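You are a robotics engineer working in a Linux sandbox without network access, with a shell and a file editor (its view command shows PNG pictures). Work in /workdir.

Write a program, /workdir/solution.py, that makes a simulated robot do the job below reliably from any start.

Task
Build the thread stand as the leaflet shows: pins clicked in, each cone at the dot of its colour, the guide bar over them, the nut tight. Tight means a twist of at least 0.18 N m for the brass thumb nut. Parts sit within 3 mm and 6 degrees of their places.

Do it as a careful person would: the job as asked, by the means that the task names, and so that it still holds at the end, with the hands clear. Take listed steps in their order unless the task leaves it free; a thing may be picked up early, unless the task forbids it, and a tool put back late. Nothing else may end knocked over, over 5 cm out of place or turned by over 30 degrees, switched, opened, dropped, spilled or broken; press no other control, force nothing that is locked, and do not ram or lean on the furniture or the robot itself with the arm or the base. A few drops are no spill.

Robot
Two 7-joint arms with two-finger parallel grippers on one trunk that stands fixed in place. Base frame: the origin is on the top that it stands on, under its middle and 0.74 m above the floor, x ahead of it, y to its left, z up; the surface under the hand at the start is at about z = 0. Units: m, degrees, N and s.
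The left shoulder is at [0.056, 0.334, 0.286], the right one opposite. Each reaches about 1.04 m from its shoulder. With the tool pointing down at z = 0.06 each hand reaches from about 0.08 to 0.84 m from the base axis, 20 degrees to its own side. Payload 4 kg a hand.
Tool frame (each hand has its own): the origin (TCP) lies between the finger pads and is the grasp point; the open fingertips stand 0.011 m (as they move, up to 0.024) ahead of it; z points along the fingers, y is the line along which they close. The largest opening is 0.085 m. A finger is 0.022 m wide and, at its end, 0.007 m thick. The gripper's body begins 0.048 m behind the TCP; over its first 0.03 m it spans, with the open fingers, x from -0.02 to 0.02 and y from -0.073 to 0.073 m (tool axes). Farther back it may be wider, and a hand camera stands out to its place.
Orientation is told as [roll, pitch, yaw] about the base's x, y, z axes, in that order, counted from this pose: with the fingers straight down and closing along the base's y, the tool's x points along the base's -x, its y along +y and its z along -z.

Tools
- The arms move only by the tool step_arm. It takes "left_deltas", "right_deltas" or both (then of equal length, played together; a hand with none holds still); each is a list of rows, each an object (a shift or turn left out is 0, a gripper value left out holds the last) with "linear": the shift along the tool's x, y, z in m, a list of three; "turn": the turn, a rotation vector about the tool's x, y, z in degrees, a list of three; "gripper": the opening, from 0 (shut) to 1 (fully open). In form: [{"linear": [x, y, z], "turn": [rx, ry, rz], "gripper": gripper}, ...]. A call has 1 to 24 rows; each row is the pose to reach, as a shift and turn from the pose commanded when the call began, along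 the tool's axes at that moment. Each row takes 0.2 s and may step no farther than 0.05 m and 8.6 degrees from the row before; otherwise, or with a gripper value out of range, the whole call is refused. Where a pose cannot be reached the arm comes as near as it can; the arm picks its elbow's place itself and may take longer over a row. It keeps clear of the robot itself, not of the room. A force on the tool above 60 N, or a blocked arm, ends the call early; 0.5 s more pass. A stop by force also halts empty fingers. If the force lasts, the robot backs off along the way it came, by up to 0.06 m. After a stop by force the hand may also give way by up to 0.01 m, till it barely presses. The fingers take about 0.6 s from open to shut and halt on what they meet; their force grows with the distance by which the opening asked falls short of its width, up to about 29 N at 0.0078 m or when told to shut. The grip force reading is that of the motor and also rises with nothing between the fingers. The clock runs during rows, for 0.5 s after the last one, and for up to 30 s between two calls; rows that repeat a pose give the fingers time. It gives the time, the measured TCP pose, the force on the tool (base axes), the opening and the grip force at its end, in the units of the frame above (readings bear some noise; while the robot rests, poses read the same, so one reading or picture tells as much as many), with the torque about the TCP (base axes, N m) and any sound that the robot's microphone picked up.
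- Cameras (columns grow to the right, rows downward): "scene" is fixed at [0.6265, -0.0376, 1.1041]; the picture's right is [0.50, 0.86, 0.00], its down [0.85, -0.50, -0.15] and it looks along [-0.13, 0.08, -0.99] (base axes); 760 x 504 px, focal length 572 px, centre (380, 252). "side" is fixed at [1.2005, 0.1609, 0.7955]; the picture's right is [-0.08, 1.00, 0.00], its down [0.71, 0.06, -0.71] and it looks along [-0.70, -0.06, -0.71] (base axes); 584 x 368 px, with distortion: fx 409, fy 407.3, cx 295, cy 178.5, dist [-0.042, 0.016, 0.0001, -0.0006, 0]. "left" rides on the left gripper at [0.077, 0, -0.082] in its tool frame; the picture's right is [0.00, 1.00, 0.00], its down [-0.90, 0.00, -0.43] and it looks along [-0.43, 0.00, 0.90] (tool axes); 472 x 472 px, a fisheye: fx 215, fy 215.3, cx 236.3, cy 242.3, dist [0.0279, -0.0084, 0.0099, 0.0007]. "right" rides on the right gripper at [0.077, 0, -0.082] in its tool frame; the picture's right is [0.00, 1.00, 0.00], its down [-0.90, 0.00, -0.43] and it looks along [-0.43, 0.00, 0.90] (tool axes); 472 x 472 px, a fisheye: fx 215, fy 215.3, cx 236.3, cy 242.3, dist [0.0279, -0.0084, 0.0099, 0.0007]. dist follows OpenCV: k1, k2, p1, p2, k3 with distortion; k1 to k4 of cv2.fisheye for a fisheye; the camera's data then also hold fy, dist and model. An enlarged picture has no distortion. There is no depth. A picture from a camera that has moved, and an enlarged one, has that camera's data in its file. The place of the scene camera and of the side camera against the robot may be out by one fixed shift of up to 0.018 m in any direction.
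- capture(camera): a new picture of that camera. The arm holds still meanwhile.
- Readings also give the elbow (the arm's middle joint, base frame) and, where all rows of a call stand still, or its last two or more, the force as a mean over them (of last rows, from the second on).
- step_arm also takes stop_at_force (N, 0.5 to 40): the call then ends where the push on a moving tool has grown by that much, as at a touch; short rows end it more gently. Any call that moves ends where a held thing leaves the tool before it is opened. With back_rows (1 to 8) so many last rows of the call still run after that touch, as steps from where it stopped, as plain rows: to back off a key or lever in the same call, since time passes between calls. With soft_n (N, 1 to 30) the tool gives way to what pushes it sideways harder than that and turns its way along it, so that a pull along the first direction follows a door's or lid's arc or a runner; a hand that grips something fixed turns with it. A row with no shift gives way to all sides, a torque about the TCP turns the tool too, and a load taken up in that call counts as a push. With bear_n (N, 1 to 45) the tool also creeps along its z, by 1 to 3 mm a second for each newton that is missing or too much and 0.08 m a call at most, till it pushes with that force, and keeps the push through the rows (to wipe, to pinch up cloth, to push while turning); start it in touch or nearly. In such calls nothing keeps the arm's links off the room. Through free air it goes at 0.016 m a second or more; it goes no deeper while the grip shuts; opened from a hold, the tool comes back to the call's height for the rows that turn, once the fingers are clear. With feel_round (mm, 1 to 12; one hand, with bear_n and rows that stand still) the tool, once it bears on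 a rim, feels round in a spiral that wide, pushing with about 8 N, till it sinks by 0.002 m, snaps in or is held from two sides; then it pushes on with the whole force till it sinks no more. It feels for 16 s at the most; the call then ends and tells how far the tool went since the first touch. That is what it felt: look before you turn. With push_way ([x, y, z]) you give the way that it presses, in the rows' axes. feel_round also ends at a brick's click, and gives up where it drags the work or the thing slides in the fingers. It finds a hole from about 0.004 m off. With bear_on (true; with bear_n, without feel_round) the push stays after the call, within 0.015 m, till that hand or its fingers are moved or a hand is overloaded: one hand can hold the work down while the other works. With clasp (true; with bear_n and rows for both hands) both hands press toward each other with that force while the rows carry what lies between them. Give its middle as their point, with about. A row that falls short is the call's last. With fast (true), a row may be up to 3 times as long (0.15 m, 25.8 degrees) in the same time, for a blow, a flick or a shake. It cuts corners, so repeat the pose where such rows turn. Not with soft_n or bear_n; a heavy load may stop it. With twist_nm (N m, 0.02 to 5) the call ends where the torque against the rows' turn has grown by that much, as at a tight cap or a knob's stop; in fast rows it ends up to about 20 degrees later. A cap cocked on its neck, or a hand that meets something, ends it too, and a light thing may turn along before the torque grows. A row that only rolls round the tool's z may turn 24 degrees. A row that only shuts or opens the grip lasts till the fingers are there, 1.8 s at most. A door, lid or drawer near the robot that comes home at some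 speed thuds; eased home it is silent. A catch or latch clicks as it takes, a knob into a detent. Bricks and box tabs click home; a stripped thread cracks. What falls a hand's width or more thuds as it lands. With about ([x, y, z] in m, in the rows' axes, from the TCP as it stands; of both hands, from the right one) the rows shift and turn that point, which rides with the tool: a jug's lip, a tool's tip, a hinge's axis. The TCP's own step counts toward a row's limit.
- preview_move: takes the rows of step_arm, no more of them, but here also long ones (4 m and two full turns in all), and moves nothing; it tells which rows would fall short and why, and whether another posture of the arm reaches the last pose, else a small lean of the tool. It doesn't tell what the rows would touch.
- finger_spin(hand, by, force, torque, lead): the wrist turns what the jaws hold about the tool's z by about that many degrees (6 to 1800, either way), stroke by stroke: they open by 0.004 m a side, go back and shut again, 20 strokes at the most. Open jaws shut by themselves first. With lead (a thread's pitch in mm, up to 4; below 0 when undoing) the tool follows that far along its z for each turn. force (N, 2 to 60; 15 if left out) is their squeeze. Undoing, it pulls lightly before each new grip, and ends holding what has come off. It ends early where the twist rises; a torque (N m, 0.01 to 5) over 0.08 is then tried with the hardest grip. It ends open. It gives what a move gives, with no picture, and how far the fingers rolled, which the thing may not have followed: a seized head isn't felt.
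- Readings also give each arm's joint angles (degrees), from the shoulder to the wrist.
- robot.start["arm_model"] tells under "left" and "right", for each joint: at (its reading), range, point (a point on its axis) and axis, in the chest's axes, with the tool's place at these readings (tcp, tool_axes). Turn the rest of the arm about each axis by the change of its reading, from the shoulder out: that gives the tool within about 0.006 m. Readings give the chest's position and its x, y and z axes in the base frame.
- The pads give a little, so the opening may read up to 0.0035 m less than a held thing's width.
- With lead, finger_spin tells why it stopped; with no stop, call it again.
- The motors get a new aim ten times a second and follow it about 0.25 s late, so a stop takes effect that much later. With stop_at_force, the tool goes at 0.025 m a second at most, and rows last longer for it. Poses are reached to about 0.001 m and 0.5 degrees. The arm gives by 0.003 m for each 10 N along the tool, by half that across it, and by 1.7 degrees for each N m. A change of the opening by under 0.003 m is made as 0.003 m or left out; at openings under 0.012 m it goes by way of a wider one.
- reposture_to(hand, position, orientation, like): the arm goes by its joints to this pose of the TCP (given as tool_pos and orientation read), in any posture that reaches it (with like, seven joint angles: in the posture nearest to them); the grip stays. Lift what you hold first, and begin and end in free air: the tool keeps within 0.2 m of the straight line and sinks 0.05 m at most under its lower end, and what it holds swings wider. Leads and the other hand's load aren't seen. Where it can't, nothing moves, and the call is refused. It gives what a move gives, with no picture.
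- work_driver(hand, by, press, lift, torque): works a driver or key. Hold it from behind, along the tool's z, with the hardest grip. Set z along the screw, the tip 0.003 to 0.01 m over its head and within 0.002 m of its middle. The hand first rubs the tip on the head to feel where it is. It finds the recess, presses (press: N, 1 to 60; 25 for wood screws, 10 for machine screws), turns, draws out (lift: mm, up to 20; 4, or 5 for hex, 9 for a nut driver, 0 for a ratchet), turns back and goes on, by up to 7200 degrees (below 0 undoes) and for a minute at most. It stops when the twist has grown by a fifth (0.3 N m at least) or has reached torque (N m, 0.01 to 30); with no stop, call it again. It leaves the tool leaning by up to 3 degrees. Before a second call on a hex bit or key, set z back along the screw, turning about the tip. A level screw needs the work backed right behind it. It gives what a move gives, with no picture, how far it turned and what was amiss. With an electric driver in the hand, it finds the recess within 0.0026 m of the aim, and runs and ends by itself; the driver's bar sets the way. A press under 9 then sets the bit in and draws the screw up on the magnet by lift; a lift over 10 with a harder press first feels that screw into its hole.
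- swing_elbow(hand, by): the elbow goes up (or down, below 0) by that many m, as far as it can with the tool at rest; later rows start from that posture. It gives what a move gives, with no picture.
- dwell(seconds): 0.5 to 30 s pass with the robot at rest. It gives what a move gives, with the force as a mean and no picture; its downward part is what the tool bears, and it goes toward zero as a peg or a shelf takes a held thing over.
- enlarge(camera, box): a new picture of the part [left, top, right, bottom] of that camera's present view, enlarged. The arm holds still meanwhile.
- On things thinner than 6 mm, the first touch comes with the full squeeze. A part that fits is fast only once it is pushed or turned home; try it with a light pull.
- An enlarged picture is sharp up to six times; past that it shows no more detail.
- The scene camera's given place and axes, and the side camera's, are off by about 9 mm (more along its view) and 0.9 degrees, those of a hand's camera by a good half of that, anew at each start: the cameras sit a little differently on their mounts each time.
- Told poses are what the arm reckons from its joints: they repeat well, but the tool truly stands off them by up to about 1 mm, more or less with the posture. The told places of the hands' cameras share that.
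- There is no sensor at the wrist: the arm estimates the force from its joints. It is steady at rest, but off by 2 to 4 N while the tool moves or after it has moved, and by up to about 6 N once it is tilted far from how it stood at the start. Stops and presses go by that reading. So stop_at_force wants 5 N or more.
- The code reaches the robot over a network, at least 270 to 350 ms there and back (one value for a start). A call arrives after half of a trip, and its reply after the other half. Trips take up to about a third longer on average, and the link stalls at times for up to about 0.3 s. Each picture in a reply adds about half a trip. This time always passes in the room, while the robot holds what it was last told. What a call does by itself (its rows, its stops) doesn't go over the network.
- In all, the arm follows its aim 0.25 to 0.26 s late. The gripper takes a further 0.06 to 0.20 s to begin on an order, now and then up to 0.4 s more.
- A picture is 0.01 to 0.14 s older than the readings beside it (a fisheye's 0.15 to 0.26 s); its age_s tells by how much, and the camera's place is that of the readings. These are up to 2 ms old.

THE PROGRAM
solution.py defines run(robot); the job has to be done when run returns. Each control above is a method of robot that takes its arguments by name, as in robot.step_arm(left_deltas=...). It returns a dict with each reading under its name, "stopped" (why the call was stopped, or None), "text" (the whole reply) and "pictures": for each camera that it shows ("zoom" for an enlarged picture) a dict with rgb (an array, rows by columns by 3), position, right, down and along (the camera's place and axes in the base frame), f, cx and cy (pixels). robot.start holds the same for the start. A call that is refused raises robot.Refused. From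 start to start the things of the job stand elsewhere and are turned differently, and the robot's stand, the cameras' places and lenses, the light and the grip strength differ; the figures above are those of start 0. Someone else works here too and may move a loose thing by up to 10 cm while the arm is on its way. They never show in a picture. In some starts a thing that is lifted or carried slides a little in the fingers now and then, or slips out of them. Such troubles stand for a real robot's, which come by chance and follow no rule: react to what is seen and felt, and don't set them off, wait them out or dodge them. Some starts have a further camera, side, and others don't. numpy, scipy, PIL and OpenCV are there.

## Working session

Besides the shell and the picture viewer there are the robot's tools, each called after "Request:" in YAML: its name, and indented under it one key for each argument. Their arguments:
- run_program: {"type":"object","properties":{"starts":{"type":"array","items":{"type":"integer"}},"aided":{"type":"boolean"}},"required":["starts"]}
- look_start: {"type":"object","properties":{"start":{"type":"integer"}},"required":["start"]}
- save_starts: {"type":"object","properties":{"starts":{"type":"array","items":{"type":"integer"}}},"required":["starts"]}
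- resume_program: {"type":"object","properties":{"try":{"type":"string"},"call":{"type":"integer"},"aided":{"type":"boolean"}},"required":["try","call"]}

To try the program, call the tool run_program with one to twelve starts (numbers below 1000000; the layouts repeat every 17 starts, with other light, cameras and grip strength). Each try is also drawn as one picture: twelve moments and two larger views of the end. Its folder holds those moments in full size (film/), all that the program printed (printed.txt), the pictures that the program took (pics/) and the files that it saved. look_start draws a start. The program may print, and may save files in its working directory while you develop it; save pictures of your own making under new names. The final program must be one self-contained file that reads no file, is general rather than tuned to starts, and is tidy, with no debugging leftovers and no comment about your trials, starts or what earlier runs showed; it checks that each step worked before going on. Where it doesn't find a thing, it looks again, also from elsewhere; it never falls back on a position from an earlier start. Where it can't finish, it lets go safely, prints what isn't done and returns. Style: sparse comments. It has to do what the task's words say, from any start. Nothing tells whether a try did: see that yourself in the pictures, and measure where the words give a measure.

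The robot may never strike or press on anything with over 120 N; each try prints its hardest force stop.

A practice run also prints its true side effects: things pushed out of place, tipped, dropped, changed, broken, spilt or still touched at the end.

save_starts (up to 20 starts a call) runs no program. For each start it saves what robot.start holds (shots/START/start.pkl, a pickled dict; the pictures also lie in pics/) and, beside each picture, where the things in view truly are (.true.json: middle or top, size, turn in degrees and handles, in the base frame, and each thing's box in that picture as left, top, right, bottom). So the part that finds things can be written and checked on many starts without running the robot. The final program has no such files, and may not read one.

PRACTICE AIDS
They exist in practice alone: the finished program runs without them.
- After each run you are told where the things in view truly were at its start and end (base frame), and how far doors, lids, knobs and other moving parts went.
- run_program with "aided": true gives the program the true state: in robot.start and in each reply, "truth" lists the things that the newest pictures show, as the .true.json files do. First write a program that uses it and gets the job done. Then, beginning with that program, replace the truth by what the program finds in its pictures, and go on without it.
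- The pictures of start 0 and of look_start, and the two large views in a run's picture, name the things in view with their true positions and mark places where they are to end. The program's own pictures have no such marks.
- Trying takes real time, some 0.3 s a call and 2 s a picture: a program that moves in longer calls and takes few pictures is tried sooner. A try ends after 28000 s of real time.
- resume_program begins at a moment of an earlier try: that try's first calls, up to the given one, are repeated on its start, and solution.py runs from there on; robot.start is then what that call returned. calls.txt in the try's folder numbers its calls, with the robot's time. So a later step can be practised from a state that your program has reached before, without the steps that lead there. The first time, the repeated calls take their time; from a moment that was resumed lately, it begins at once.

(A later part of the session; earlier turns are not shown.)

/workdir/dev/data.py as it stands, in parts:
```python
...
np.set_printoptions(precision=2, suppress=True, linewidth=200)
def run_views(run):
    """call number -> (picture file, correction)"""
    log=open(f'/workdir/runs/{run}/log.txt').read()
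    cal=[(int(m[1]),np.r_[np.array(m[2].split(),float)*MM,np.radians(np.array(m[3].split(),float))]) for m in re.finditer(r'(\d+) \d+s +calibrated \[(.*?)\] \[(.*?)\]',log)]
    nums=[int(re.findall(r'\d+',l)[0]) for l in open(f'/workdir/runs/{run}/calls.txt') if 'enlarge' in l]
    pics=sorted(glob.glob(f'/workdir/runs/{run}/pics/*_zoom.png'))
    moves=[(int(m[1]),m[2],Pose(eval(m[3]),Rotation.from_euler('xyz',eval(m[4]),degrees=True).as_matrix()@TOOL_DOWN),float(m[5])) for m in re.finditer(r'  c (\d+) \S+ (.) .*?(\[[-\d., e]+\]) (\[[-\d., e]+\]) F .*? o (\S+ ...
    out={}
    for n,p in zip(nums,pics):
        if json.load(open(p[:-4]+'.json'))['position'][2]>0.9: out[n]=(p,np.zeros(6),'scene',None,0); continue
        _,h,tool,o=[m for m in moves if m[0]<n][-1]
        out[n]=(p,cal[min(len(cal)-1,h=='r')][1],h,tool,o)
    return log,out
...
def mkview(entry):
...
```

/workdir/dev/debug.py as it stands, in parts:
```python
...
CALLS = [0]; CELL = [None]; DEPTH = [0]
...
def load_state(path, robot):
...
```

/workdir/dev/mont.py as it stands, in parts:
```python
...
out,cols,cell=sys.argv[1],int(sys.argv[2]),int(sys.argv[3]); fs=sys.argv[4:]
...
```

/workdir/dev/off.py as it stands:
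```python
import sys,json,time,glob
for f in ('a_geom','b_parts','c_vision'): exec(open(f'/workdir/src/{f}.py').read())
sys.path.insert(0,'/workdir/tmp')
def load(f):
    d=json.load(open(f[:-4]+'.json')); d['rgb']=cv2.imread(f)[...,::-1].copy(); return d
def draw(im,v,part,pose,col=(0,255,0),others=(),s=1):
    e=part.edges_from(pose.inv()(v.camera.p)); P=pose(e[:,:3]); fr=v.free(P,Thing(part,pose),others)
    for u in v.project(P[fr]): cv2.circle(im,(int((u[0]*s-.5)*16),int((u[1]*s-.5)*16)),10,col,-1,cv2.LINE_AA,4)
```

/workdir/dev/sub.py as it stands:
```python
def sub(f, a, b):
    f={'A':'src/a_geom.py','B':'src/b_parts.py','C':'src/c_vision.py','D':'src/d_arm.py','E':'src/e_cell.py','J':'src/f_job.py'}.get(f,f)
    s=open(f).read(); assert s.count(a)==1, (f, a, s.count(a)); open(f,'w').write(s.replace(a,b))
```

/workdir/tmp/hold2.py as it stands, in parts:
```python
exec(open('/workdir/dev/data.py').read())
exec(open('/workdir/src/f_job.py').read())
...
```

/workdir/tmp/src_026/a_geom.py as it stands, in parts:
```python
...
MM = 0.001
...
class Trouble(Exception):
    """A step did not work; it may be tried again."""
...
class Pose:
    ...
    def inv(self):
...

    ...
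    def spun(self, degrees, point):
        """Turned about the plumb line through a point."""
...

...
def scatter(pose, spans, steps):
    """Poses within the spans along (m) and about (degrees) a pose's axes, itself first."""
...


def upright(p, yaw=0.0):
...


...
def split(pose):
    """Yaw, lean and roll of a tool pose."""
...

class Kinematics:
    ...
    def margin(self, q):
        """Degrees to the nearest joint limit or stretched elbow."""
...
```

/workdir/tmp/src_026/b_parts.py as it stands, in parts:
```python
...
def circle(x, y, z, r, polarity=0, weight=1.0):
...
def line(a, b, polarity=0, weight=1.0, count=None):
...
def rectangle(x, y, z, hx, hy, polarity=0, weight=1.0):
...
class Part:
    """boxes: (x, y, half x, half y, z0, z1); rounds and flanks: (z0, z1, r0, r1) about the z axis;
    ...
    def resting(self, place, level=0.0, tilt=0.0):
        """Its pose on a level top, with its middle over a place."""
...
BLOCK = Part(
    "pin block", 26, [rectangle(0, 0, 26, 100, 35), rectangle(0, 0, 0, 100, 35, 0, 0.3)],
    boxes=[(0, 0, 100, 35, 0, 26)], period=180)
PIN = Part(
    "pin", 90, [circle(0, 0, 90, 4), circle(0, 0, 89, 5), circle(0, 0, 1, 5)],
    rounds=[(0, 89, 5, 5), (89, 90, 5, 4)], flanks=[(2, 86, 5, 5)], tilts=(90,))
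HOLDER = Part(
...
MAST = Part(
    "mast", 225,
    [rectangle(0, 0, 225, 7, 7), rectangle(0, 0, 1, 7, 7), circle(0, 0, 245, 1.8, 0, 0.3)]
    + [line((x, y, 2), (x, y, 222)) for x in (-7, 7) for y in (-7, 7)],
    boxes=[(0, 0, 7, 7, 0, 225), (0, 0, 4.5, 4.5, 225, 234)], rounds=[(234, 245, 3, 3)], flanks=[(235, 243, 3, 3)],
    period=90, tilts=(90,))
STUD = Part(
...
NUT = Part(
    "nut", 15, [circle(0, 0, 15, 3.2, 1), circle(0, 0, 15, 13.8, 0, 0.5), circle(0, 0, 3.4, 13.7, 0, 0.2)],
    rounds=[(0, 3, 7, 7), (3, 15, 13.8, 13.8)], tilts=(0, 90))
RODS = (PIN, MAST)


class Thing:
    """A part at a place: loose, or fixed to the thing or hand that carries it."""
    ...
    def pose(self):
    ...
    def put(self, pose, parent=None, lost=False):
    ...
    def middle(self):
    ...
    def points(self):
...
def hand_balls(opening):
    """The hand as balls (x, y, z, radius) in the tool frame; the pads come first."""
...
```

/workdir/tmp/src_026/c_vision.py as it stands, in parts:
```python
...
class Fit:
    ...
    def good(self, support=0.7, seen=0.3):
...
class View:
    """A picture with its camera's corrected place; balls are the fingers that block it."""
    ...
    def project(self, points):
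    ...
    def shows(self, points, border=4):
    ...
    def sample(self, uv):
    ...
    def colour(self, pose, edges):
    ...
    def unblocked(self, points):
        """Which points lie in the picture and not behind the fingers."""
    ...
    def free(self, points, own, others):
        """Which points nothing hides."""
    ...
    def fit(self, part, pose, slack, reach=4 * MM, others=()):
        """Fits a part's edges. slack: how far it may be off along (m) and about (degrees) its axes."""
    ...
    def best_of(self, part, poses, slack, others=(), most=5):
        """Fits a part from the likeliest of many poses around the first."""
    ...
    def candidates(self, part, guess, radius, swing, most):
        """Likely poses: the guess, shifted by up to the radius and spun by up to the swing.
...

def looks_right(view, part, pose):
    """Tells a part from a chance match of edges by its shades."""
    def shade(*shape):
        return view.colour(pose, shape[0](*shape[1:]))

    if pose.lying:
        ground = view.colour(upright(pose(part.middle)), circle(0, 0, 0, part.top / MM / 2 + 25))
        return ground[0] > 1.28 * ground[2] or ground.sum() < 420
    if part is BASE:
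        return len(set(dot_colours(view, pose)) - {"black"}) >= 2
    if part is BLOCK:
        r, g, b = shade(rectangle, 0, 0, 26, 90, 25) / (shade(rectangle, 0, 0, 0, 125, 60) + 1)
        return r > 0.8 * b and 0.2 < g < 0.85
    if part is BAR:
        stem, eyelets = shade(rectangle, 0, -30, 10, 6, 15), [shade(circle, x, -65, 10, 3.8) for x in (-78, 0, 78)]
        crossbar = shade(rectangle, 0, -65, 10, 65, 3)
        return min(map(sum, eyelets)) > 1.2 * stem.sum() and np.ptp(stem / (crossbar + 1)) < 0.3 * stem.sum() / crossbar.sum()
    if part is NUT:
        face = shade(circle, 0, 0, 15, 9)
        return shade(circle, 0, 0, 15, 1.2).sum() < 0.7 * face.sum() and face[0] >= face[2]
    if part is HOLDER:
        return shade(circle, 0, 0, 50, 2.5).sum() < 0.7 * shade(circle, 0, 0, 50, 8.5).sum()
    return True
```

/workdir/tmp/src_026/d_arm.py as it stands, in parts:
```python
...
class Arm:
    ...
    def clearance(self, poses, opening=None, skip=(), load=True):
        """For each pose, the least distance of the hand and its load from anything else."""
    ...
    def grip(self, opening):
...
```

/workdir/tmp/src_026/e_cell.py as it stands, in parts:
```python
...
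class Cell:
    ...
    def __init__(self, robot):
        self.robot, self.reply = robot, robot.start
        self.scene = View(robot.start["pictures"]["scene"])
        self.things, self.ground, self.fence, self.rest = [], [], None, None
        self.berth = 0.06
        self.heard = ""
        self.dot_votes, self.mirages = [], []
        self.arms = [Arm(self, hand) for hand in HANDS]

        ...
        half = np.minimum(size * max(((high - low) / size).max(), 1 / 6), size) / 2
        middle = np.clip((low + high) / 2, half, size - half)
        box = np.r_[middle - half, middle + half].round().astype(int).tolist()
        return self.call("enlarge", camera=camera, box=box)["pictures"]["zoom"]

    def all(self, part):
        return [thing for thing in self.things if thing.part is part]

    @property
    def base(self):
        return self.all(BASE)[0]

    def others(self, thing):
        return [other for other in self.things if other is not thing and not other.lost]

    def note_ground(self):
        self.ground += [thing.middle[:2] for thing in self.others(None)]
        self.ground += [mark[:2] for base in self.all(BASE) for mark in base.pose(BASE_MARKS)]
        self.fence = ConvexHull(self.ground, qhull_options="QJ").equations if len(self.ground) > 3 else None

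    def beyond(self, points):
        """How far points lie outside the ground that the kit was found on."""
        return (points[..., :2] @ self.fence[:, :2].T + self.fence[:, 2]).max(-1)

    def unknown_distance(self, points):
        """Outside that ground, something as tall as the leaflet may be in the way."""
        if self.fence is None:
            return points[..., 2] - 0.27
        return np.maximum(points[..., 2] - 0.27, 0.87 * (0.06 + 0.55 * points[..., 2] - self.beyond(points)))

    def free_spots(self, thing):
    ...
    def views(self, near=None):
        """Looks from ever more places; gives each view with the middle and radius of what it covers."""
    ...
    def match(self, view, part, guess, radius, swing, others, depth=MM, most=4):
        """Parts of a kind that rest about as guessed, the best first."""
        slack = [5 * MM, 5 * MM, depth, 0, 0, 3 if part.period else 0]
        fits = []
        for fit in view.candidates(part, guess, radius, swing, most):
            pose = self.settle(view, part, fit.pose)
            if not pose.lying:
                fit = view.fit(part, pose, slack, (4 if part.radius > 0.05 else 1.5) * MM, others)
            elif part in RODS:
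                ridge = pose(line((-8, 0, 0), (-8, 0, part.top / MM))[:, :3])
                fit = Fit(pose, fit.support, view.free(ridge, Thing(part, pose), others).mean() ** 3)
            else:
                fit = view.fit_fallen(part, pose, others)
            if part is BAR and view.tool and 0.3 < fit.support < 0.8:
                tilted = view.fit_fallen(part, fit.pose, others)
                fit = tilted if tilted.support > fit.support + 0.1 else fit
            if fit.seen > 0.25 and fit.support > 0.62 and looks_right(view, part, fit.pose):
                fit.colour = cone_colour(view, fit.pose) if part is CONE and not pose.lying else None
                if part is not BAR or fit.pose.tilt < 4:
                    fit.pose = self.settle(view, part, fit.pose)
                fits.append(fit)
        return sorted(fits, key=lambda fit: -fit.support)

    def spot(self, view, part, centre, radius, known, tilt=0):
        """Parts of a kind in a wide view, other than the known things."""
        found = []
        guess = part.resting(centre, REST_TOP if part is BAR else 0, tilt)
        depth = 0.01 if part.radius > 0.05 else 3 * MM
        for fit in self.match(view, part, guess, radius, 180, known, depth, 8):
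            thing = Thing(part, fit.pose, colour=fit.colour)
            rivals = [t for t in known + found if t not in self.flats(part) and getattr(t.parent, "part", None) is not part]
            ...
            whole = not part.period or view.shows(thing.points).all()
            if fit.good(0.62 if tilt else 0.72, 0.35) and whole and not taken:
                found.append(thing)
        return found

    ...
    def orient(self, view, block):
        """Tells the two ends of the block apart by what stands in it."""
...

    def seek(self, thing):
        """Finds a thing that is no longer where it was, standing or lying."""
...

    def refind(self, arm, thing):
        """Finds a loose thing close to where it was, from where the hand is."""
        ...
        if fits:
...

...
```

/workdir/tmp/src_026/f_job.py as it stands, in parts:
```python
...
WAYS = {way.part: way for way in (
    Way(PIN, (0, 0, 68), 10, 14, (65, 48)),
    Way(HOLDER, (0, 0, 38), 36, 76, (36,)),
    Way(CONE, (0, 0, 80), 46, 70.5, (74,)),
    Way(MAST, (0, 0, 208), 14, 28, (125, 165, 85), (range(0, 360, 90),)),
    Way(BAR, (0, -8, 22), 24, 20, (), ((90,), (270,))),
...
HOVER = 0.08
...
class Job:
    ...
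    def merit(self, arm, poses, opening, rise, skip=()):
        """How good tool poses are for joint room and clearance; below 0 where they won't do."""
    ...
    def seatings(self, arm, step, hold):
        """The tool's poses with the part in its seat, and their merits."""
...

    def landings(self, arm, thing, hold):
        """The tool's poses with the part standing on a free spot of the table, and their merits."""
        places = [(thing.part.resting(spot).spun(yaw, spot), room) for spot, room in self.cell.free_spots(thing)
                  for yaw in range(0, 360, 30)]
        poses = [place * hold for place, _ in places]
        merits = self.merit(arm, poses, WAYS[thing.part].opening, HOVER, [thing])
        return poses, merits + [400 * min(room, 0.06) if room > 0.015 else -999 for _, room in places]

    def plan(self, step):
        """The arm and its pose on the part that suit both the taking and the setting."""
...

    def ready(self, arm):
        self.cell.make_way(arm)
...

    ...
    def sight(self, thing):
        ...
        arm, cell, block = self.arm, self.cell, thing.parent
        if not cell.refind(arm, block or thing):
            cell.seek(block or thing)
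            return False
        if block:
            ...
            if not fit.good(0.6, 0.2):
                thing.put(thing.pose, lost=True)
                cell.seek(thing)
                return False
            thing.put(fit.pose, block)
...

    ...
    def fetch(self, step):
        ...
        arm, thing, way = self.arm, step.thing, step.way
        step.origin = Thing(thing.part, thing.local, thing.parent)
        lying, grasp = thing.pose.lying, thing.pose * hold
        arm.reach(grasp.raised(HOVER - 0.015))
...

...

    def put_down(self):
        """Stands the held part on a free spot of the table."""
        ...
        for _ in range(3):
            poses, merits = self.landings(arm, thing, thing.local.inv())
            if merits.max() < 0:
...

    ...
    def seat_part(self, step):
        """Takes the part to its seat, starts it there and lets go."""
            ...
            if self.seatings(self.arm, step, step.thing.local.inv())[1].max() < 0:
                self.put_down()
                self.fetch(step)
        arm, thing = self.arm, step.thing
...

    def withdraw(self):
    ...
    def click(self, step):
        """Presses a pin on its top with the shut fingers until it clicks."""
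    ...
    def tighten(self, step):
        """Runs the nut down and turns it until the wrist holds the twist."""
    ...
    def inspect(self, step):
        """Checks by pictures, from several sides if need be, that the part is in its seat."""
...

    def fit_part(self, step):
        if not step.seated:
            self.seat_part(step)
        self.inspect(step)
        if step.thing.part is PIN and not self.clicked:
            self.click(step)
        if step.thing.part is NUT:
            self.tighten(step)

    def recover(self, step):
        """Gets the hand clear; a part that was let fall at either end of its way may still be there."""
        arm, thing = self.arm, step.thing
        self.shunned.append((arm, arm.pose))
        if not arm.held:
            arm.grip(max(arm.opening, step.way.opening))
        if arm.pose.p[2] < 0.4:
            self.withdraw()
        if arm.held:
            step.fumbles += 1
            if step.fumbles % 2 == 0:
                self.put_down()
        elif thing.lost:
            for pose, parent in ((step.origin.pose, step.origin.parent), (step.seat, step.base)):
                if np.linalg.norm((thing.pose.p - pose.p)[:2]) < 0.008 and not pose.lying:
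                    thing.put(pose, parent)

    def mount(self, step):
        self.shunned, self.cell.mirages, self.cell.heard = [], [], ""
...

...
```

```bash
cd /workdir && cat > dev/st.py <<'EOF'
# offline: exec this, then job = state('026_start6', 42)
import os, sys, pickle
_cwd = os.getcwd(); os.makedirs('/workdir/tmp/wd', exist_ok=True); os.chdir('/workdir/tmp/wd')
import glob
for _f in sorted(glob.glob('/workdir/src/[a-z]_*.py')) + ['/workdir/dev/debug.py']: exec(open(_f).read())
os.chdir(_cwd)
class _R:
    class Refused(Exception): pass
def state(run, call): return load_state(f'/workdir/runs/{run}/state{call:04d}.pkl', _R())
def plot(cell, extra=(), name='/workdir/tmp/plot.png'):
    im = np.full((900, 1000, 3), 255, np.uint8); P = lambda p: (int((0.6 - p[1]) * 900), int((0.95 - p[0]) * 900))
    g = np.array([[x, y, 0] for x in np.arange(0, 0.95, 0.005) for y in np.arange(-0.5, 0.6, 0.005)])
    for p in g[cell.beyond(g) < 0]: cv2.circle(im, P(p), 2, (225, 235, 225), -1)
    for t in cell.things:
        for p in t.points: cv2.circle(im, P(p), 1, (0, 0, 255) if t.pose.lying else (0, 0, 0), -1)
    for p in extra: cv2.circle(im, P(p), 2, (255, 0, 0), -1)
    cv2.imwrite(name, im)
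EOF
cat > tmp/t1.py <<'EOF'
exec(open('/workdir/dev/st.py').read())
job=state('026_start6',42); step=job.steps[0]; thing=step.thing; cell=job.cell
print(thing.pose.p, thing.middle, cell.beyond(thing.middle))
for arm in cell.arms:
    for cost,holds in step.way.holds(True):
        p=thing.pose*holds[0]
        gap=arm.clearance([p],step.way.opening,[thing],load=False)[0]
        balls=hand_balls(step.way.opening); pts=p(balls[:,:3])
        print(arm.hand,np.round(split(p)),'gap',round(gap/MM,1),'unk',round((cell.unknown_distance(pts)-balls[:,3]).min()/MM,1),'z',round((pts[:,2]-balls[:,3]).min()/MM,1),'margin',round(arm.margin(p)),'seat',round(job.seatings(arm,step,holds[0])[1].max()),'land',round(job.landings(arm,thing,holds[0])[1].max()))
plot(cell)
EOF
python3 tmp/t1.py; python3 dev/mont.py tmp/m.jpg 2 600 runs/026_start6/v042_spot_pinL.jpg tmp/plot.png
```

```text
[ 0.41 -0.06  0.01] [ 0.43 -0.1   0.01] -7.627787290687138e-12
left [-244.  -45.    0.] gap -84.7 unk -84.7 z 3.4 margin -99 seat 155 land 179
left [-64.  45.   0.] gap -81.4 unk -81.4 z 3.4 margin -99 seat 153 land 179
left [-244.  -35.    0.] gap -67.6 unk -67.6 z 3.4 margin -99 seat 154 land 178
left [-64.  35.   0.] gap -37.5 unk -37.5 z 3.4 margin -99 seat 145 land 178
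left [-244.  -25.    0.] gap -47.8 unk -47.8 z 3.3 margin 12 seat 136 land 174
left [-64.  25.   0.] gap -0.8 unk -0.8 z 3.3 margin 6 seat 130 land 162
left [-244.  -15.    0.] gap -26.0 unk -26.0 z 3.0 margin 37 seat 120 land 159
left [-64.  15.   0.] gap 3.0 unk 19.1 z 3.0 margin 6 seat -999 land -975
left [-244.   -5.    0.] gap -2.8 unk -2.8 z 2.5 margin 54 seat -999 land 131
left [-64.   5.   0.] gap 1.4 unk 31.8 z 2.5 margin 7 seat -999 land -975
left [-244.  -45.    0.] gap -74.2 unk -74.2 z 3.4 margin -99 seat 155 land 179
left [-64.  45.   0.] gap -74.2 unk -74.2 z 3.4 margin -99 seat 154 land 178
left [-244.  -35.    0.] gap -52.9 unk -52.9 z 3.4 margin -99 seat 150 land 177
left [-64.  35.   0.] gap -22.9 unk -22.9 z 3.4 margin -99 seat 144 land 175
left [-244.  -25.    0.] gap -33.2 unk -33.2 z 3.3 margin 22 seat 124 land 170
left [-64.  25.   0.] gap 0.7 unk 13.8 z 3.3 margin 6 seat -999 land -975
left [-244.  -15.    0.] gap -11.4 unk -11.4 z 3.0 margin 42 seat -999 land 151
left [-64.  15.   0.] gap -2.2 unk 33.7 z 3.0 margin 6 seat -999 land -975
left [-244.   -5.    0.] gap -4.7 unk 11.8 z 2.5 margin 51 seat -999 land -975
left [-64.   5.   0.] gap -4.7 unk 45.6 z 2.5 margin 8 seat -999 land -975
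right [-244.  -45.    0.] gap -84.7 unk -84.7 z 3.4 margin 45 seat 155 land 177
right [-64.  45.   0.] gap -81.4 unk -81.4 z 3.4 margin 22 seat 155 land 179
right [-244.  -35.    0.] gap -67.6 unk -67.6 z 3.4 margin 41 seat 155 land 168
right [-64.  35.   0.] gap -37.5 unk -37.5 z 3.4 margin 28 seat 155 land 176
right [-244.  -25.    0.] gap -47.8 unk -47.8 z 3.3 margin 36 seat 151 land 163
right [-64.  25.   0.] gap -0.8 unk -0.8 z 3.3 margin 36 seat -999 land 151
right [-244.  -15.    0.] gap -26.0 unk -26.0 z 3.0 margin 29 seat 132 land 156
right [-64.  15.   0.] gap 3.0 unk 19.1 z 3.0 margin 29 seat -999 land -975
right [-244.   -5.    0.] gap -2.8 unk -2.8 z 2.5 margin 25 seat -999 land 137
right [-64.   5.   0.] gap 1.4 unk 31.8 z 2.5 margin 25 seat -999 land -975
right [-244.  -45.    0.] gap -74.2 unk -74.2 z 3.4 margin 44 seat 155 land 175
right [-64.  45.   0.] gap -74.2 unk -74.2 z 3.4 margin 21 seat 155 land 179
right [-244.  -35.    0.] gap -52.9 unk -52.9 z 3.4 margin 40 seat 153 land 168
right [-64.  35.   0.] gap -22.9 unk -22.9 z 3.4 margin 28 seat 139 land 173
right [-244.  -25.    0.] gap -33.2 unk -33.2 z 3.3 margin 35 seat 141 land 162
right [-64.  25.   0.] gap 0.7 unk 13.8 z 3.3 margin 35 seat -999 land -975
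right [-244.  -15.    0.] gap -11.4 unk -11.4 z 3.0 margin 28 seat -999 land 150
right [-64.  15.   0.] gap -2.2 unk 33.7 z 3.0 margin 28 seat -999 land -975
right [-244.   -5.    0.] gap -4.7 unk 11.8 z 2.5 margin 25 seat -999 land -975
right [-64.   5.   0.] gap -4.7 unk 45.6 z 2.5 margin 25 seat -999 land -975
```

View /workdir/tmp/m.jpg

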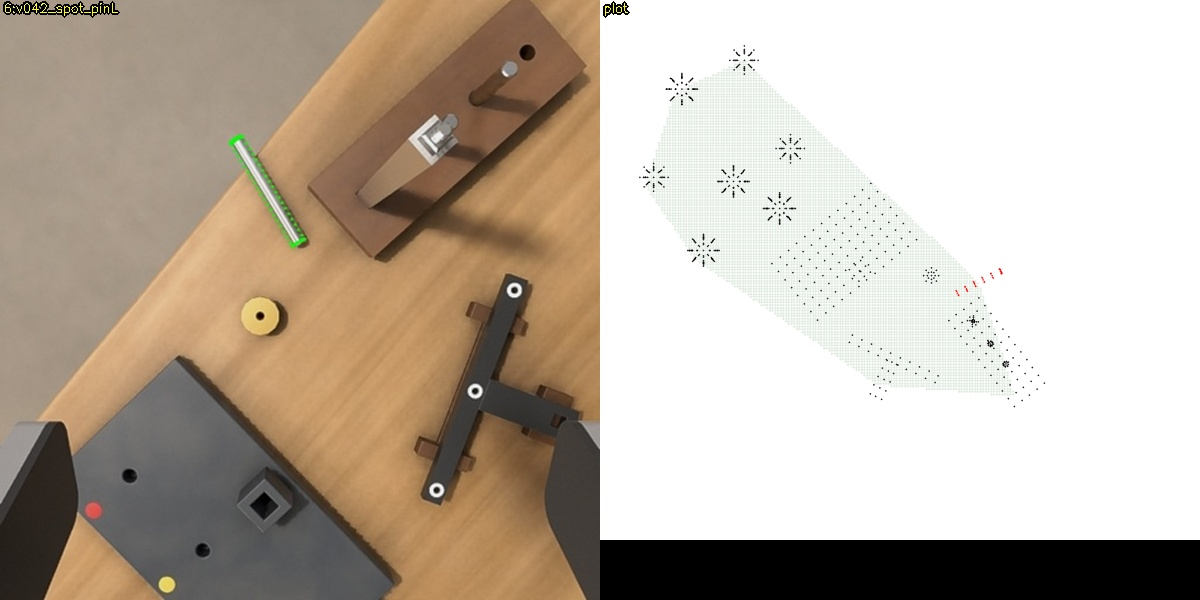

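```bash
cd /workdir && python3 - <<'EOF'
exec(open('dev/sub.py').read())
sub('B','''flanks=[(2, 86, 5, 5)], tilts=(90,))''','''flanks=[(2, 86, 5, 5)], tilts=(0, 90))''')
sub('B','''    period=90, tilts=(90,))''','''    period=90, tilts=(0, 90))''')
sub('C','''def looks_right(view, part, pose):
    """Tells a part from a chance match of edges by its shades."""
    def shade(*shape):
        return view.colour(pose, shape[0](*shape[1:]))

    if pose.lying:
        ground = view.colour(upright(pose(part.middle)), circle(0, 0, 0, part.top / MM / 2 + 25))
        return ground[0] > 1.28 * ground[2] or ground.sum() < 420
''','''def lies_on_wood(view, part, pose, others):
    """The table shows on both sides of a lying part, unless known things hide it."""
    for y in np.array([-1, 1]) * (part.radius / MM + 10):
        strip = line((0, y, 0), (0, y, part.top / MM), count=12)
        strip[:, :3] = pose(strip[:, :3]) * [1, 1, 0]
        strip = strip[view.free(strip[:, :3], Thing(part, pose), others)]
        if len(strip) > 3:
            r, _, b = view.colour(Pose([0, 0, 0]), strip)
            if r < 1.3 * b:
                return False
    return True


def looks_right(view, part, pose, others):
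    """Tells a part from a chance match of edges by its shades."""
    def shade(*shape):
        return view.colour(pose, shape[0](*shape[1:]))

    if pose.lying:
        return lies_on_wood(view, part, pose, others)
    if part in RODS:
        face = shade(circle, 0, 0, part.top / MM, 2 if part is PIN else 6)
        return face.min() > max(80, 0.7 * face.max())
''')
sub('E','looks_right(view, part, fit.pose):','looks_right(view, part, fit.pose, others):')
sub('E','''        self.berth = 0.06
''','''        self.berth, self.clearing = 0.06, (np.zeros(2), -9.0)
''')
sub('E','''        """Outside that ground, something as tall as the leaflet may be in the way."""
        if self.fence is None:
            return points[..., 2] - 0.27
        return np.maximum(points[..., 2] - 0.27, 0.87 * (0.06 + 0.55 * points[..., 2] - self.beyond(points)))
''','''        """Outside that ground and the clearing round a stray part, something as tall as the leaflet may be in the way."""
        if self.fence is None:
            return points[..., 2] - 0.27
        centre, radius = self.clearing
        outside = np.minimum(self.beyond(points), np.linalg.norm(points[..., :2] - centre, axis=-1) - radius)
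        return np.maximum(points[..., 2] - 0.27, 0.87 * (0.06 + 0.55 * points[..., 2] - outside))
''')
s=open('src/e_cell.py').read()
a=s.index('    def seek(self, thing):'); b=s.index('    def refind(')
s=s[:a]+'''    def finds(self, view, centre, radius, thing, nests):
        """Where a view shows a thing: in one of its nests, or standing or lying in the open."""
        others = self.others(thing)
        for nest in nests:
            poses = scatter(nest.pose, [2 * MM, 2 * MM, 3 * MM, 0, 0, 0], [MM] * 6)
            if view.tool and view.best_of(thing.part, poses, [MM, MM, MM, 1, 1, 1], others, 3).good(0.75, 0.35):
                yield nest
        for tilt in thing.part.tilts if view.tool else (0,):
            yield from self.spot(view, thing.part, centre, radius, others, tilt)

    def seek(self, thing, nests=()):
        """Finds a thing that is no longer where it was; places that misled twice are passed over."""
        if not thing.lost:
            self.mirages.append(thing.middle)
        for view, centre, radius in self.views(thing.middle):
            for found in self.finds(view, centre, radius, thing, nests):
                misled = sum(np.linalg.norm(found.middle - mirage) < 0.02 for mirage in self.mirages)
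                if found.colour in (thing.colour, None) and misled < 2 and self.beyond(found.middle) < 0.25:
                    thing.put(found.pose, found.parent)
                    if thing.part is BLOCK:
                        self.orient(view, thing)
                    return self.note_ground()
        self.mirages = []
        raise Trouble(f"the {thing} is nowhere to be seen")

'''+s[b:]
open('src/e_cell.py','w').write(s)

s=open('src/f_job.py').read()
a=s.index('    def plan(self, step):'); b=s.index('    def ready(')
s=s[:a]+'''    def takings(self, step):
        """The ways to take a part, each with its merit; a lying pin may be taken by either end."""
        thing = step.thing
        poses = [thing.pose] + [thing.pose.spun(180, thing.middle)] * (thing.part is PIN and thing.pose.lying)
        for arm, pose, (cost, holds) in itertools.product(self.cell.arms, poses, step.way.holds(thing.pose.lying)):
            merits = self.merit(arm, [pose * hold for hold in holds], step.way.opening, HOVER, [thing])
            if merits.max() > 0:
                yield merits.max() - cost + 25 * arm.calibrated + 10 * (arm is self.arm), arm, pose, holds[merits.argmax()]

    def plan(self, step):
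        """The arm and its pose on the part that suit both the taking and the setting."""
        thing = step.thing
        for radius in (0, 0.04, 0.09):
            self.cell.clearing = thing.middle[:2], radius
            options = list(self.takings(step))
            for setting in (self.seatings, self.landings):
                merits = [take + setting(arm, step, hold)[1].max() for take, arm, _, hold in options]
                if max(merits, default=0) > 0:
                    _, arm, pose, hold = options[np.argmax(merits)]
                    thing.put(pose, thing.parent)
                    return arm, hold
        raise Trouble(f"the {thing} is out of reach")

'''+s[b:]
open('src/f_job.py','w').write(s)
sub('J','''    def landings(self, arm, thing, hold):
        """The tool's poses with the part standing on a free spot of the table, and their merits."""
''','''    def landings(self, arm, step, hold):
        """The tool's poses with the part standing on a free spot of the table, and their merits."""
        thing = step.thing
''')
sub('J','''merits = self.merit(arm, poses, WAYS[thing.part].opening, HOVER, [thing])''','''merits = self.merit(arm, poses, step.way.opening, HOVER, [thing])''')
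sub('J','''    def put_down(self):''','''    def put_down(self, step):''')
sub('J','''self.landings(arm, thing, thing.local.inv())''','''self.landings(arm, step, thing.local.inv())''')
sub('J','''                self.put_down()
                self.fetch(step)''','''                self.put_down(step)
                self.fetch(step)''')
sub('J','''            if arm.held:
                self.put_down()
        with''','''            if arm.held:
                self.put_down(self.steps[0])
        with''')
s=open('src/f_job.py').read()
a=s.index('    def fit_part(self, step):'); b=s.index('    def mount(')
s=s[:a]+'''    def fit_part(self, step):
        if step.thing.lost:
            self.cell.seek(step.thing, step.nests)
        if not step.seated:
            self.seat_part(step)
        self.inspect(step)
        if step.thing.part is PIN and not self.clicked:
            self.click(step)
        if step.thing.part is NUT:
            self.tighten(step)

    def recover(self, step):
        """Gets the hand clear; a part that will not go in is put down to be taken afresh."""
        arm = self.arm
        self.shunned.append((arm, arm.pose))
        if not arm.held:
            arm.grip(max(arm.opening, step.way.opening))
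        if arm.pose.p[2] < 0.4:
            self.withdraw()
        if arm.held:
            step.fumbles += 1
            if step.fumbles % 2 == 0:
                self.put_down(step)

'''+s[b:]
open('src/f_job.py','w').write(s)
sub('J','''    @property
    def seated(self):''','''    @property
    def nests(self):
        """Where the part may have dropped into place: its seat, or the hole that it came from."""
        seat = Thing(self.thing.part, self.base.pose.inv() * self.seat, self.base)
        return [seat, self.origin] if self.origin.parent else [seat]

    @property
    def seated(self):''')
sub('J','''        step.origin = Thing(thing.part, thing.local, thing.parent)
        lying''','''        lying''')
sub('J','''        if not cell.refind(arm, block or thing):
            cell.seek(block or thing)''','''        if not cell.refind(arm, block or thing):
            self.shunned.append((arm, arm.pose))
            cell.seek(block or thing)''')
sub('J','''        thing.put(thing.pose, lost=True)
        cell.seek(thing)
        raise Trouble(f"the {thing} is not in its seat")''','''        thing.put(thing.pose, lost=True)
        raise Trouble(f"the {thing} is not in its seat")''')
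EOF
grep -n "origin\|\.lost" src/f_job.py src/e_cell.py; dev/mk.sh && echo ok
```

```text
src/f_job.py:54:        self.origin = Thing(thing.part, thing.local, thing.parent)
src/f_job.py:69:        return [seat, self.origin] if self.origin.parent else [seat]
src/f_job.py:180:            if thing.lost:
src/f_job.py:531:        if step.thing.lost:
src/e_cell.py:47:        return [other for other in self.things if other is not thing and not other.lost]
src/e_cell.py:236:        if not thing.lost:
ok
```

```bash
cd /workdir && cat >> dev/st.py <<'EOF'
import re
def load(f):
    d=json.load(open(f[:-4]+'.json')); d['rgb']=cv2.imread(f)[...,::-1].copy(); return d
_d=open('/workdir/dev/data.py').read(); exec(_d[_d.index('def run_views'):])
def states(run): return sorted(int(f[-8:-4]) for f in glob.glob(f'/workdir/runs/{run}/state*.pkl'))
def spied(part_name):
    pass
EOF
cat > tmp/t2.py <<'EOF'
exec(open('/workdir/dev/st.py').read())
os.chdir('/workdir/tmp/wd')
for run,c0 in (('026_start4',38),('026_start9',39),('026_start1',74),('026_start20',38),('026_start6',38)):
    job=state(run,c0); step=job.steps[0]; thing=step.thing; cell=job.cell; cell.clearing=(np.zeros(2),-9)
    log,V=run_views(run); print('##',run, thing.middle/MM)
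    cs=sorted({int(m[1]) for m in re.finditer(r'(\d+) \d+s +spot pin',log) if int(m[1])>c0})
    cs=[c for c in sorted(V) if c>c0 and (c in cs or V[c][2]=='scene')]
    for c in cs[:16]:
        v=mkview(V[c]); d=v.camera.R[:,2]; centre=v.camera.p-d*(v.camera.p[2]-0.03)/d[2]
        if not v.tool: v=View(v.picture,np.r_[(cell.scene.told.inv()*cell.scene.camera).p,0,0,0])
        t=time.process_time(); CALLS[0]=c
        F=list(cell.finds(v,centre,0.25 if v.tool else 0.36,thing,step.nests))
        print(c,V[c][2][0],[(np.round(f.middle/MM).tolist(),round(f.pose.tilt),f.parent.part.name if f.parent else '') for f in F],f'{time.process_time()-t:.1f}s')
EOF
python3 tmp/t2.py
```

```text
## 026_start4 [ 301.28 -132.51  291.39]
42 l [] 2.6s
44 l [([279.0, -185.0, 51.0], 0, 'pin block')] 2.7s
47 s [] 0.6s
48 s [] 0.5s
49 s [] 0.5s
50 s [] 0.5s
51 s [] 0.5s
52 s [] 0.5s
53 s [] 0.4s
56 l [] 1.8s
58 l [] 1.8s
67 l [([495.0, 549.0, 5.0], 90, ''), ([367.0, 412.0, 5.0], 90, '')] 2.4s
102 l [] 3.0s
## 026_start9 [338.87 248.73 170.5 ]
43 l [] 2.4s
47 l [] 2.5s
## 026_start1 [397.36 123.47 133.12]
78 l [] 2.4s
80 l [([407.0, 133.0, 51.0], 0, 'base')] 2.8s
83 s [([397.0, 124.0, 65.0], 0, '')] 0.5s
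84 s [] 0.5s
85 s [] 0.4s
86 s [([397.0, 124.0, 65.0], 0, '')] 0.5s
87 s [] 0.6s
88 s [] 0.4s
89 s [([397.0, 124.0, 65.0], 0, '')] 0.5s
92 l [([397.0, 124.0, 65.0], 0, '')] 2.1s
94 l [([398.0, 123.0, 65.0], 0, ''), ([355.0, 359.0, 5.0], 90, '')] 2.0s
129 l [] 2.6s
140 l [([468.0, 494.0, 5.0], 90, '')] 2.5s
## 026_start20 [410.29 207.17 352.02]
50 l [] 2.7s
52 l [([388.0, 154.0, 65.0], 0, '')] 2.7s
55 s [([389.0, 155.0, 65.0], 0, '')] 0.5s
56 s [] 0.5s
57 s [] 0.4s
58 s [([388.0, 155.0, 65.0], 0, '')] 0.5s
59 s [] 0.4s
60 s [] 0.5s
61 s [] 0.4s
64 l [([388.0, 154.0, 65.0], 0, '')] 1.8s
66 l [([388.0, 154.0, 65.0], 0, '')] 2.0s
103 l [([366.0, 443.0, 5.0], 90, '')] 2.5s
## 026_start6 [413.12 -21.37 350.33]
42 l [([427.0, -102.0, 5.0], 90, '')] 2.8s
```

```bash
cd /workdir && cat > tmp/t3.py <<'EOF'
exec(open('/workdir/dev/st.py').read())
os.chdir('/workdir/tmp/wd'); fs=[]
for run,c0,cs,foot in (('026_start4',38,(42,44),(279,-185,6)),('026_start9',39,(43,47),(339,249,0)),('026_start1',74,(78,80),(397,124,20)),('026_start20',38,(50,52),(388,154,20))):
    job=state(run,c0); step=job.steps[0]; thing=step.thing; cell=job.cell
    log,V=run_views(run)
    for c in cs:
        v=mkview(V[c]); d=v.camera.R[:,2]; centre=v.camera.p-d*(v.camera.p[2]-0.03)/d[2]
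        pose=Pose(np.array(foot)*MM); others=cell.others(thing)
        cand=v.candidates(PIN,PIN.resting(centre),0.25,180,30)
        dist=[np.linalg.norm(v.project(f.pose([[0,0,.09]]))-v.project(pose([[0,0,.09]]))) for f in cand]
        fit=v.best_of(PIN,scatter(pose,[4*MM,4*MM,0,0,0,0],[MM]*6),[MM,MM,MM,1,1,1],others,3)
        print(run,c,'rank',np.argmin(dist),round(min(dist),1),len(cand),'fit',round(fit.support,2),round(fit.seen,2),v.colour(fit.pose,circle(0,0,90,2)))
        u=v.project(pose([[0,0,.05]]))[0].astype(int); im=cv2.copyMakeBorder(v.picture['rgb'][...,::-1],90,90,90,90,0)
        f=f'/workdir/tmp/wd/p_{run[9:]}_{c}.png'; cv2.imwrite(f,im[max(0,u[1]):u[1]+180,max(0,u[0]):u[0]+180]); fs.append(f)
os.system('python3 /workdir/dev/mont.py /workdir/tmp/m.jpg 4 360 '+' '.join(fs))
EOF
python3 tmp/t3.py
```

```text
026_start4 42 rank 2 1.1 10 fit 0.55 0.69 [168.65 165.85 165.19]
026_start4 44 rank 1 0.5 24 fit 0.78 0.69 [247.55 246.17 247.  ]
026_start9 43 rank 11 28.7 13 fit 0.01 0.69 [100.62 103.22 103.87]
026_start9 47 rank 7 34.9 11 fit 0.1 0.69 [111.66 113.49 113.9 ]
026_start1 78 rank 4 0.2 12 fit 0.55 0.9 [165.62 159.43 151.79]
026_start1 80 rank 2 1.4 13 fit 0.58 0.9 [167.72 162.78 154.6 ]
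026_start20 50 rank 3 0.4 24 fit 0.67 0.9 [184.93 171.58 158.14]
026_start20 52 rank 2 1.0 15 fit 0.75 0.91 [177.72 166.04 153.15]
```

View /workdir/tmp/m.jpg

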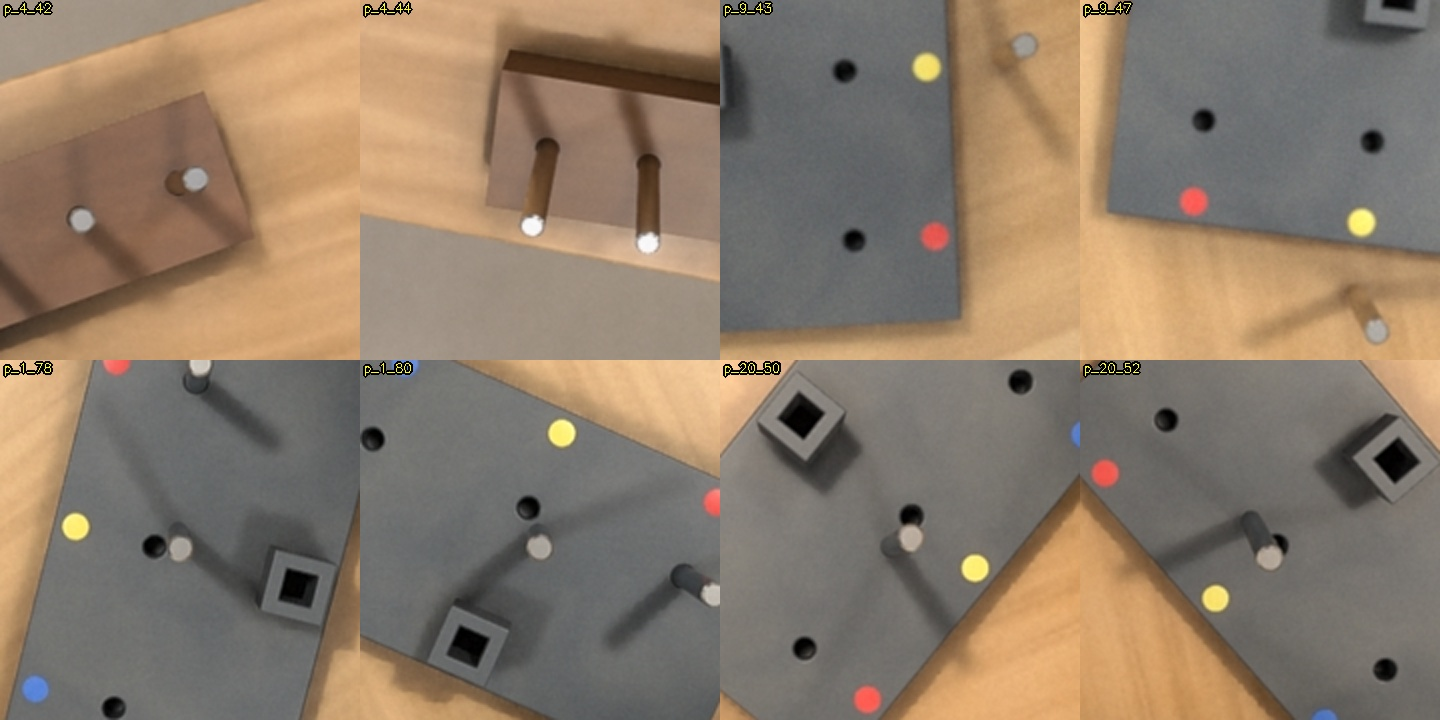

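```bash
cd /workdir && cat > tmp/t4.py <<'EOF'
exec(open('/workdir/dev/off.py').read())
np.set_printoptions(precision=2, suppress=True, linewidth=200)
out=[]
for s in range(37):
    row=[]
    for cam in ('left','right','scene'):
        v=View(load(f'shots/{s}/pics/000_{cam}.png')); T=json.load(open(f'shots/{s}/pics/000_{cam}.true.json'))['things']
        L=[t for t in T if 'leaf' in t['name']]; C=[t for t in T if 'leaf' not in t['name']]
        H=ConvexHull([t['centre'][:2] for t in json.load(open(f'shots/{s}/pics/000_scene.true.json'))['things'] if 'leaf' not in t['name'] and 'centre' in t and 'table' not in t['name']]).equations
        g=np.array([[x,y,0] for x in np.arange(0,1,.01) for y in np.arange(-.5,.7,.01)]); g=g[((g[:,:2]@H[:,:2].T+H[:,2]).max(1)<0)&v.shows(g)]
        c=v.sample(v.project(g)[None])[0] if len(g)>50 else None
        w=None if c is None else np.percentile(c[:,0]/(c[:,2]+1),70)
        p=None
        if L:
            L=L[0]; F=upright([*L['centre'][:2],0],L['yaw'] if L['yaw']>0 else L['yaw']+180)
            P=F([[x,-0.0965+0.193*t,0.265*t] for x in np.linspace(-.19,.19,30) for t in np.linspace(.02,.5,12)]); P=P[v.shows(P)]
            if len(P)>40: c=v.sample(v.project(P)[None])[0]; p=np.percentile(c[:,0]/(c[:,2]+1),50)
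        row+=[w or np.nan,p or np.nan]
    out.append(row)
out=np.array(out); print(np.nanmin(out,0)); print(np.nanmedian(out,0)); print(np.nanmax(out,0)); print(np.sort(out[:,0])); print(np.sort(out[:,2])); print(np.sort(out[:,1]))
EOF
python3 tmp/t4.py
```

```text
[1.59 1.09 1.59 1.01 0.96 0.72]
[1.8  1.19 1.84 1.18 1.9  1.19]
[2.   1.26 2.22 1.34 3.94 2.08]
[1.59 1.67 1.69 1.7  1.7  1.71 1.72 1.73 1.73 1.74 1.77 1.78 1.78 1.78 1.79 1.8  1.8  1.8  1.8  1.81 1.81 1.81 1.82 1.83 1.83 1.84 1.84 1.84 1.85 1.85 1.86 1.88 1.88 1.92 1.93 1.96 2.  ]
[1.59 1.6  1.65 1.66 1.66 1.67 1.7  1.71 1.73 1.73 1.75 1.78 1.78 1.8  1.81 1.82 1.83 1.83 1.84 1.85 1.85 1.87 1.88 1.89 1.9  1.9  1.92 1.92 1.93 1.94 1.95 1.95 1.97 2.   2.06 2.06 2.22]
[1.09 1.1  1.1  1.12 1.12 1.12 1.15 1.15 1.15 1.17 1.17 1.18 1.19 1.19 1.2  1.2  1.2  1.21 1.21 1.21 1.21 1.22 1.22 1.23 1.23 1.24 1.24 1.26  nan  nan  nan  nan  nan  nan  nan  nan  nan]
```

```bash
cd /workdir && python3 - <<'EOF'
exec(open('dev/sub.py').read())
sub('B','''RODS = (PIN, MAST)
''','''
# The flanks of a standing rod mirror the ground, so from afar only its cap tells.
CAPS = {
    PIN: Part("pin", 90, [circle(0, 0, 90, 4), circle(0, 0, 89, 5)], rounds=[(80, 89, 5, 5)]),
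    MAST: Part("mast", 225, [rectangle(0, 0, 225, 7, 7)], boxes=[(0, 0, 7, 7, 215, 225), (0, 0, 4.5, 4.5, 225, 234)],
               rounds=[(234, 245, 3, 3)])}
''')
s=open('src/c_vision.py').read()
a=s.index('def lies_on_wood('); b=s.index('def looks_right(')
s=s[:a]+'''def amid_wood(view, thing, others):
    """A hand's camera shows the table on both sides of a thing, except where known things hide it."""
    radius, top = thing.part.radius / MM, thing.part.top / MM
    for side in (-1, 1):
        ends = [((0, y, 0), (0, y, top)) if thing.pose.lying else ((-20, y, top), (20, y, top))
                for y in side * (radius + np.array([7, 14, 21]))]
        points = thing.pose(np.vstack([line(a, b, count=12)[:, :3] for a, b in ends]))
        rays = points - view.camera.p
        points -= rays * points[:, 2:] / rays[:, 2:]
        r, _, b = view.sample(view.project(points)[None])[0].T
        hidden = view.unblocked(points) & ~view.free(points, thing, others)
        if np.mean(hidden | (r > 1.43 * b)) < 0.65:
            return False
    return True


'''+s[b:]
open('src/c_vision.py','w').write(s)
sub('C','def looks_right(view, part, pose, others):','def looks_right(view, part, pose):')
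sub('C','''        return lies_on_wood(view, part, pose, others)
    if part in RODS:''','''        return True
    if part in CAPS:''')
sub('E','looks_right(view, part, fit.pose, others):','looks_right(view, part, fit.pose):')
sub('E','''fit = view.fit(part, pose, slack, (4''','''fit = view.fit(CAPS.get(part, part), pose, slack, (4''')
sub('E','elif part in RODS:','elif part in CAPS:')
sub('E','''            if fit.good(0.62 if tilt else 0.72, 0.35) and whole and not taken:
                found.append(thing)''','''            doubtful = (tilt or part in CAPS) and not (view.tool and amid_wood(view, thing, known))
            if fit.good(0.62 if tilt else 0.72, 0.35) and whole and not taken and not doubtful:
                found.append(thing)''')
sub('E','''        others = self.others(thing)
        for nest in nests:
            poses = scatter(nest.pose, [2 * MM, 2 * MM, 3 * MM, 0, 0, 0], [MM] * 6)
            if view.tool and view.best_of(thing.part, poses, [MM, MM, MM, 1, 1, 1], others, 3).good(0.75, 0.35):
                yield nest
        for tilt in thing.part.tilts if view.tool else (0,):
            yield from self.spot(view, thing.part, centre, radius, others, tilt)
''','''        part, others = thing.part, self.others(thing)
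        for nest in nests if view.tool else ():
            poses = scatter(nest.pose, [2 * MM, 2 * MM, 3 * MM, 0, 0, 0], [MM] * 6)
            fit = view.best_of(CAPS.get(part, part), poses, [0.5 * MM] * 3 + [0.2] * 3, others, 3)
            if fit.good(0.75, 0.35) and (part not in CAPS or looks_right(view, part, fit.pose)):
                yield nest
        for tilt in part.tilts if view.tool else (0,):
            yield from self.spot(view, part, centre, radius, others, tilt)
''')
sub('E','180, known, depth, 8):','180, known, depth, 20 if part in CAPS else 8):')
EOF
grep -n RODS src/*.py dev/*.py; sed -i "s/ or V\[c\]\[2\]=='scene'//" tmp/t2.py; python3 tmp/t2.py
```

```text
## 026_start4 [ 301.28 -132.51  291.39]
42 l [([283.0, -45.0, 45.0], 0, ''), ([168.0, -117.0, 45.0], 0, ''), ([225.0, -81.0, 45.0], 0, '')] 3.0s
44 l [] 3.0s
56 l [([303.0, -11.0, 45.0], 0, '')] 2.1s
58 l [] 2.0s
67 l [] 3.0s
102 l [] 2.8s
## 026_start9 [338.87 248.73 170.5 ]
43 l [([282.0, 134.0, 45.0], 0, ''), ([241.0, 81.0, 45.0], 0, '')] 2.6s
47 l [([242.0, 87.0, 45.0], 0, ''), ([282.0, 141.0, 45.0], 0, '')] 2.6s
## 026_start1 [397.36 123.47 133.12]
78 l [] 2.8s
80 l [([311.0, 6.0, 45.0], 0, ''), ([281.0, -53.0, 45.0], 0, '')] 2.7s
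92 l [([317.0, 4.0, 45.0], 0, '')] 1.9s
94 l [] 2.0s
129 l [] 2.8s
140 l [] 2.6s
## 026_start20 [410.29 207.17 352.02]
50 l [] 2.7s
52 l [] 2.7s
64 l [([388.0, 154.0, 65.0], 0, '')] 1.8s
66 l [([218.0, 35.0, 45.0], 0, '')] 2.0s
103 l [] 2.6s
## 026_start6 [413.12 -21.37 350.33]
42 l [([427.0, -102.0, 5.0], 90, '')] 2.8s
```

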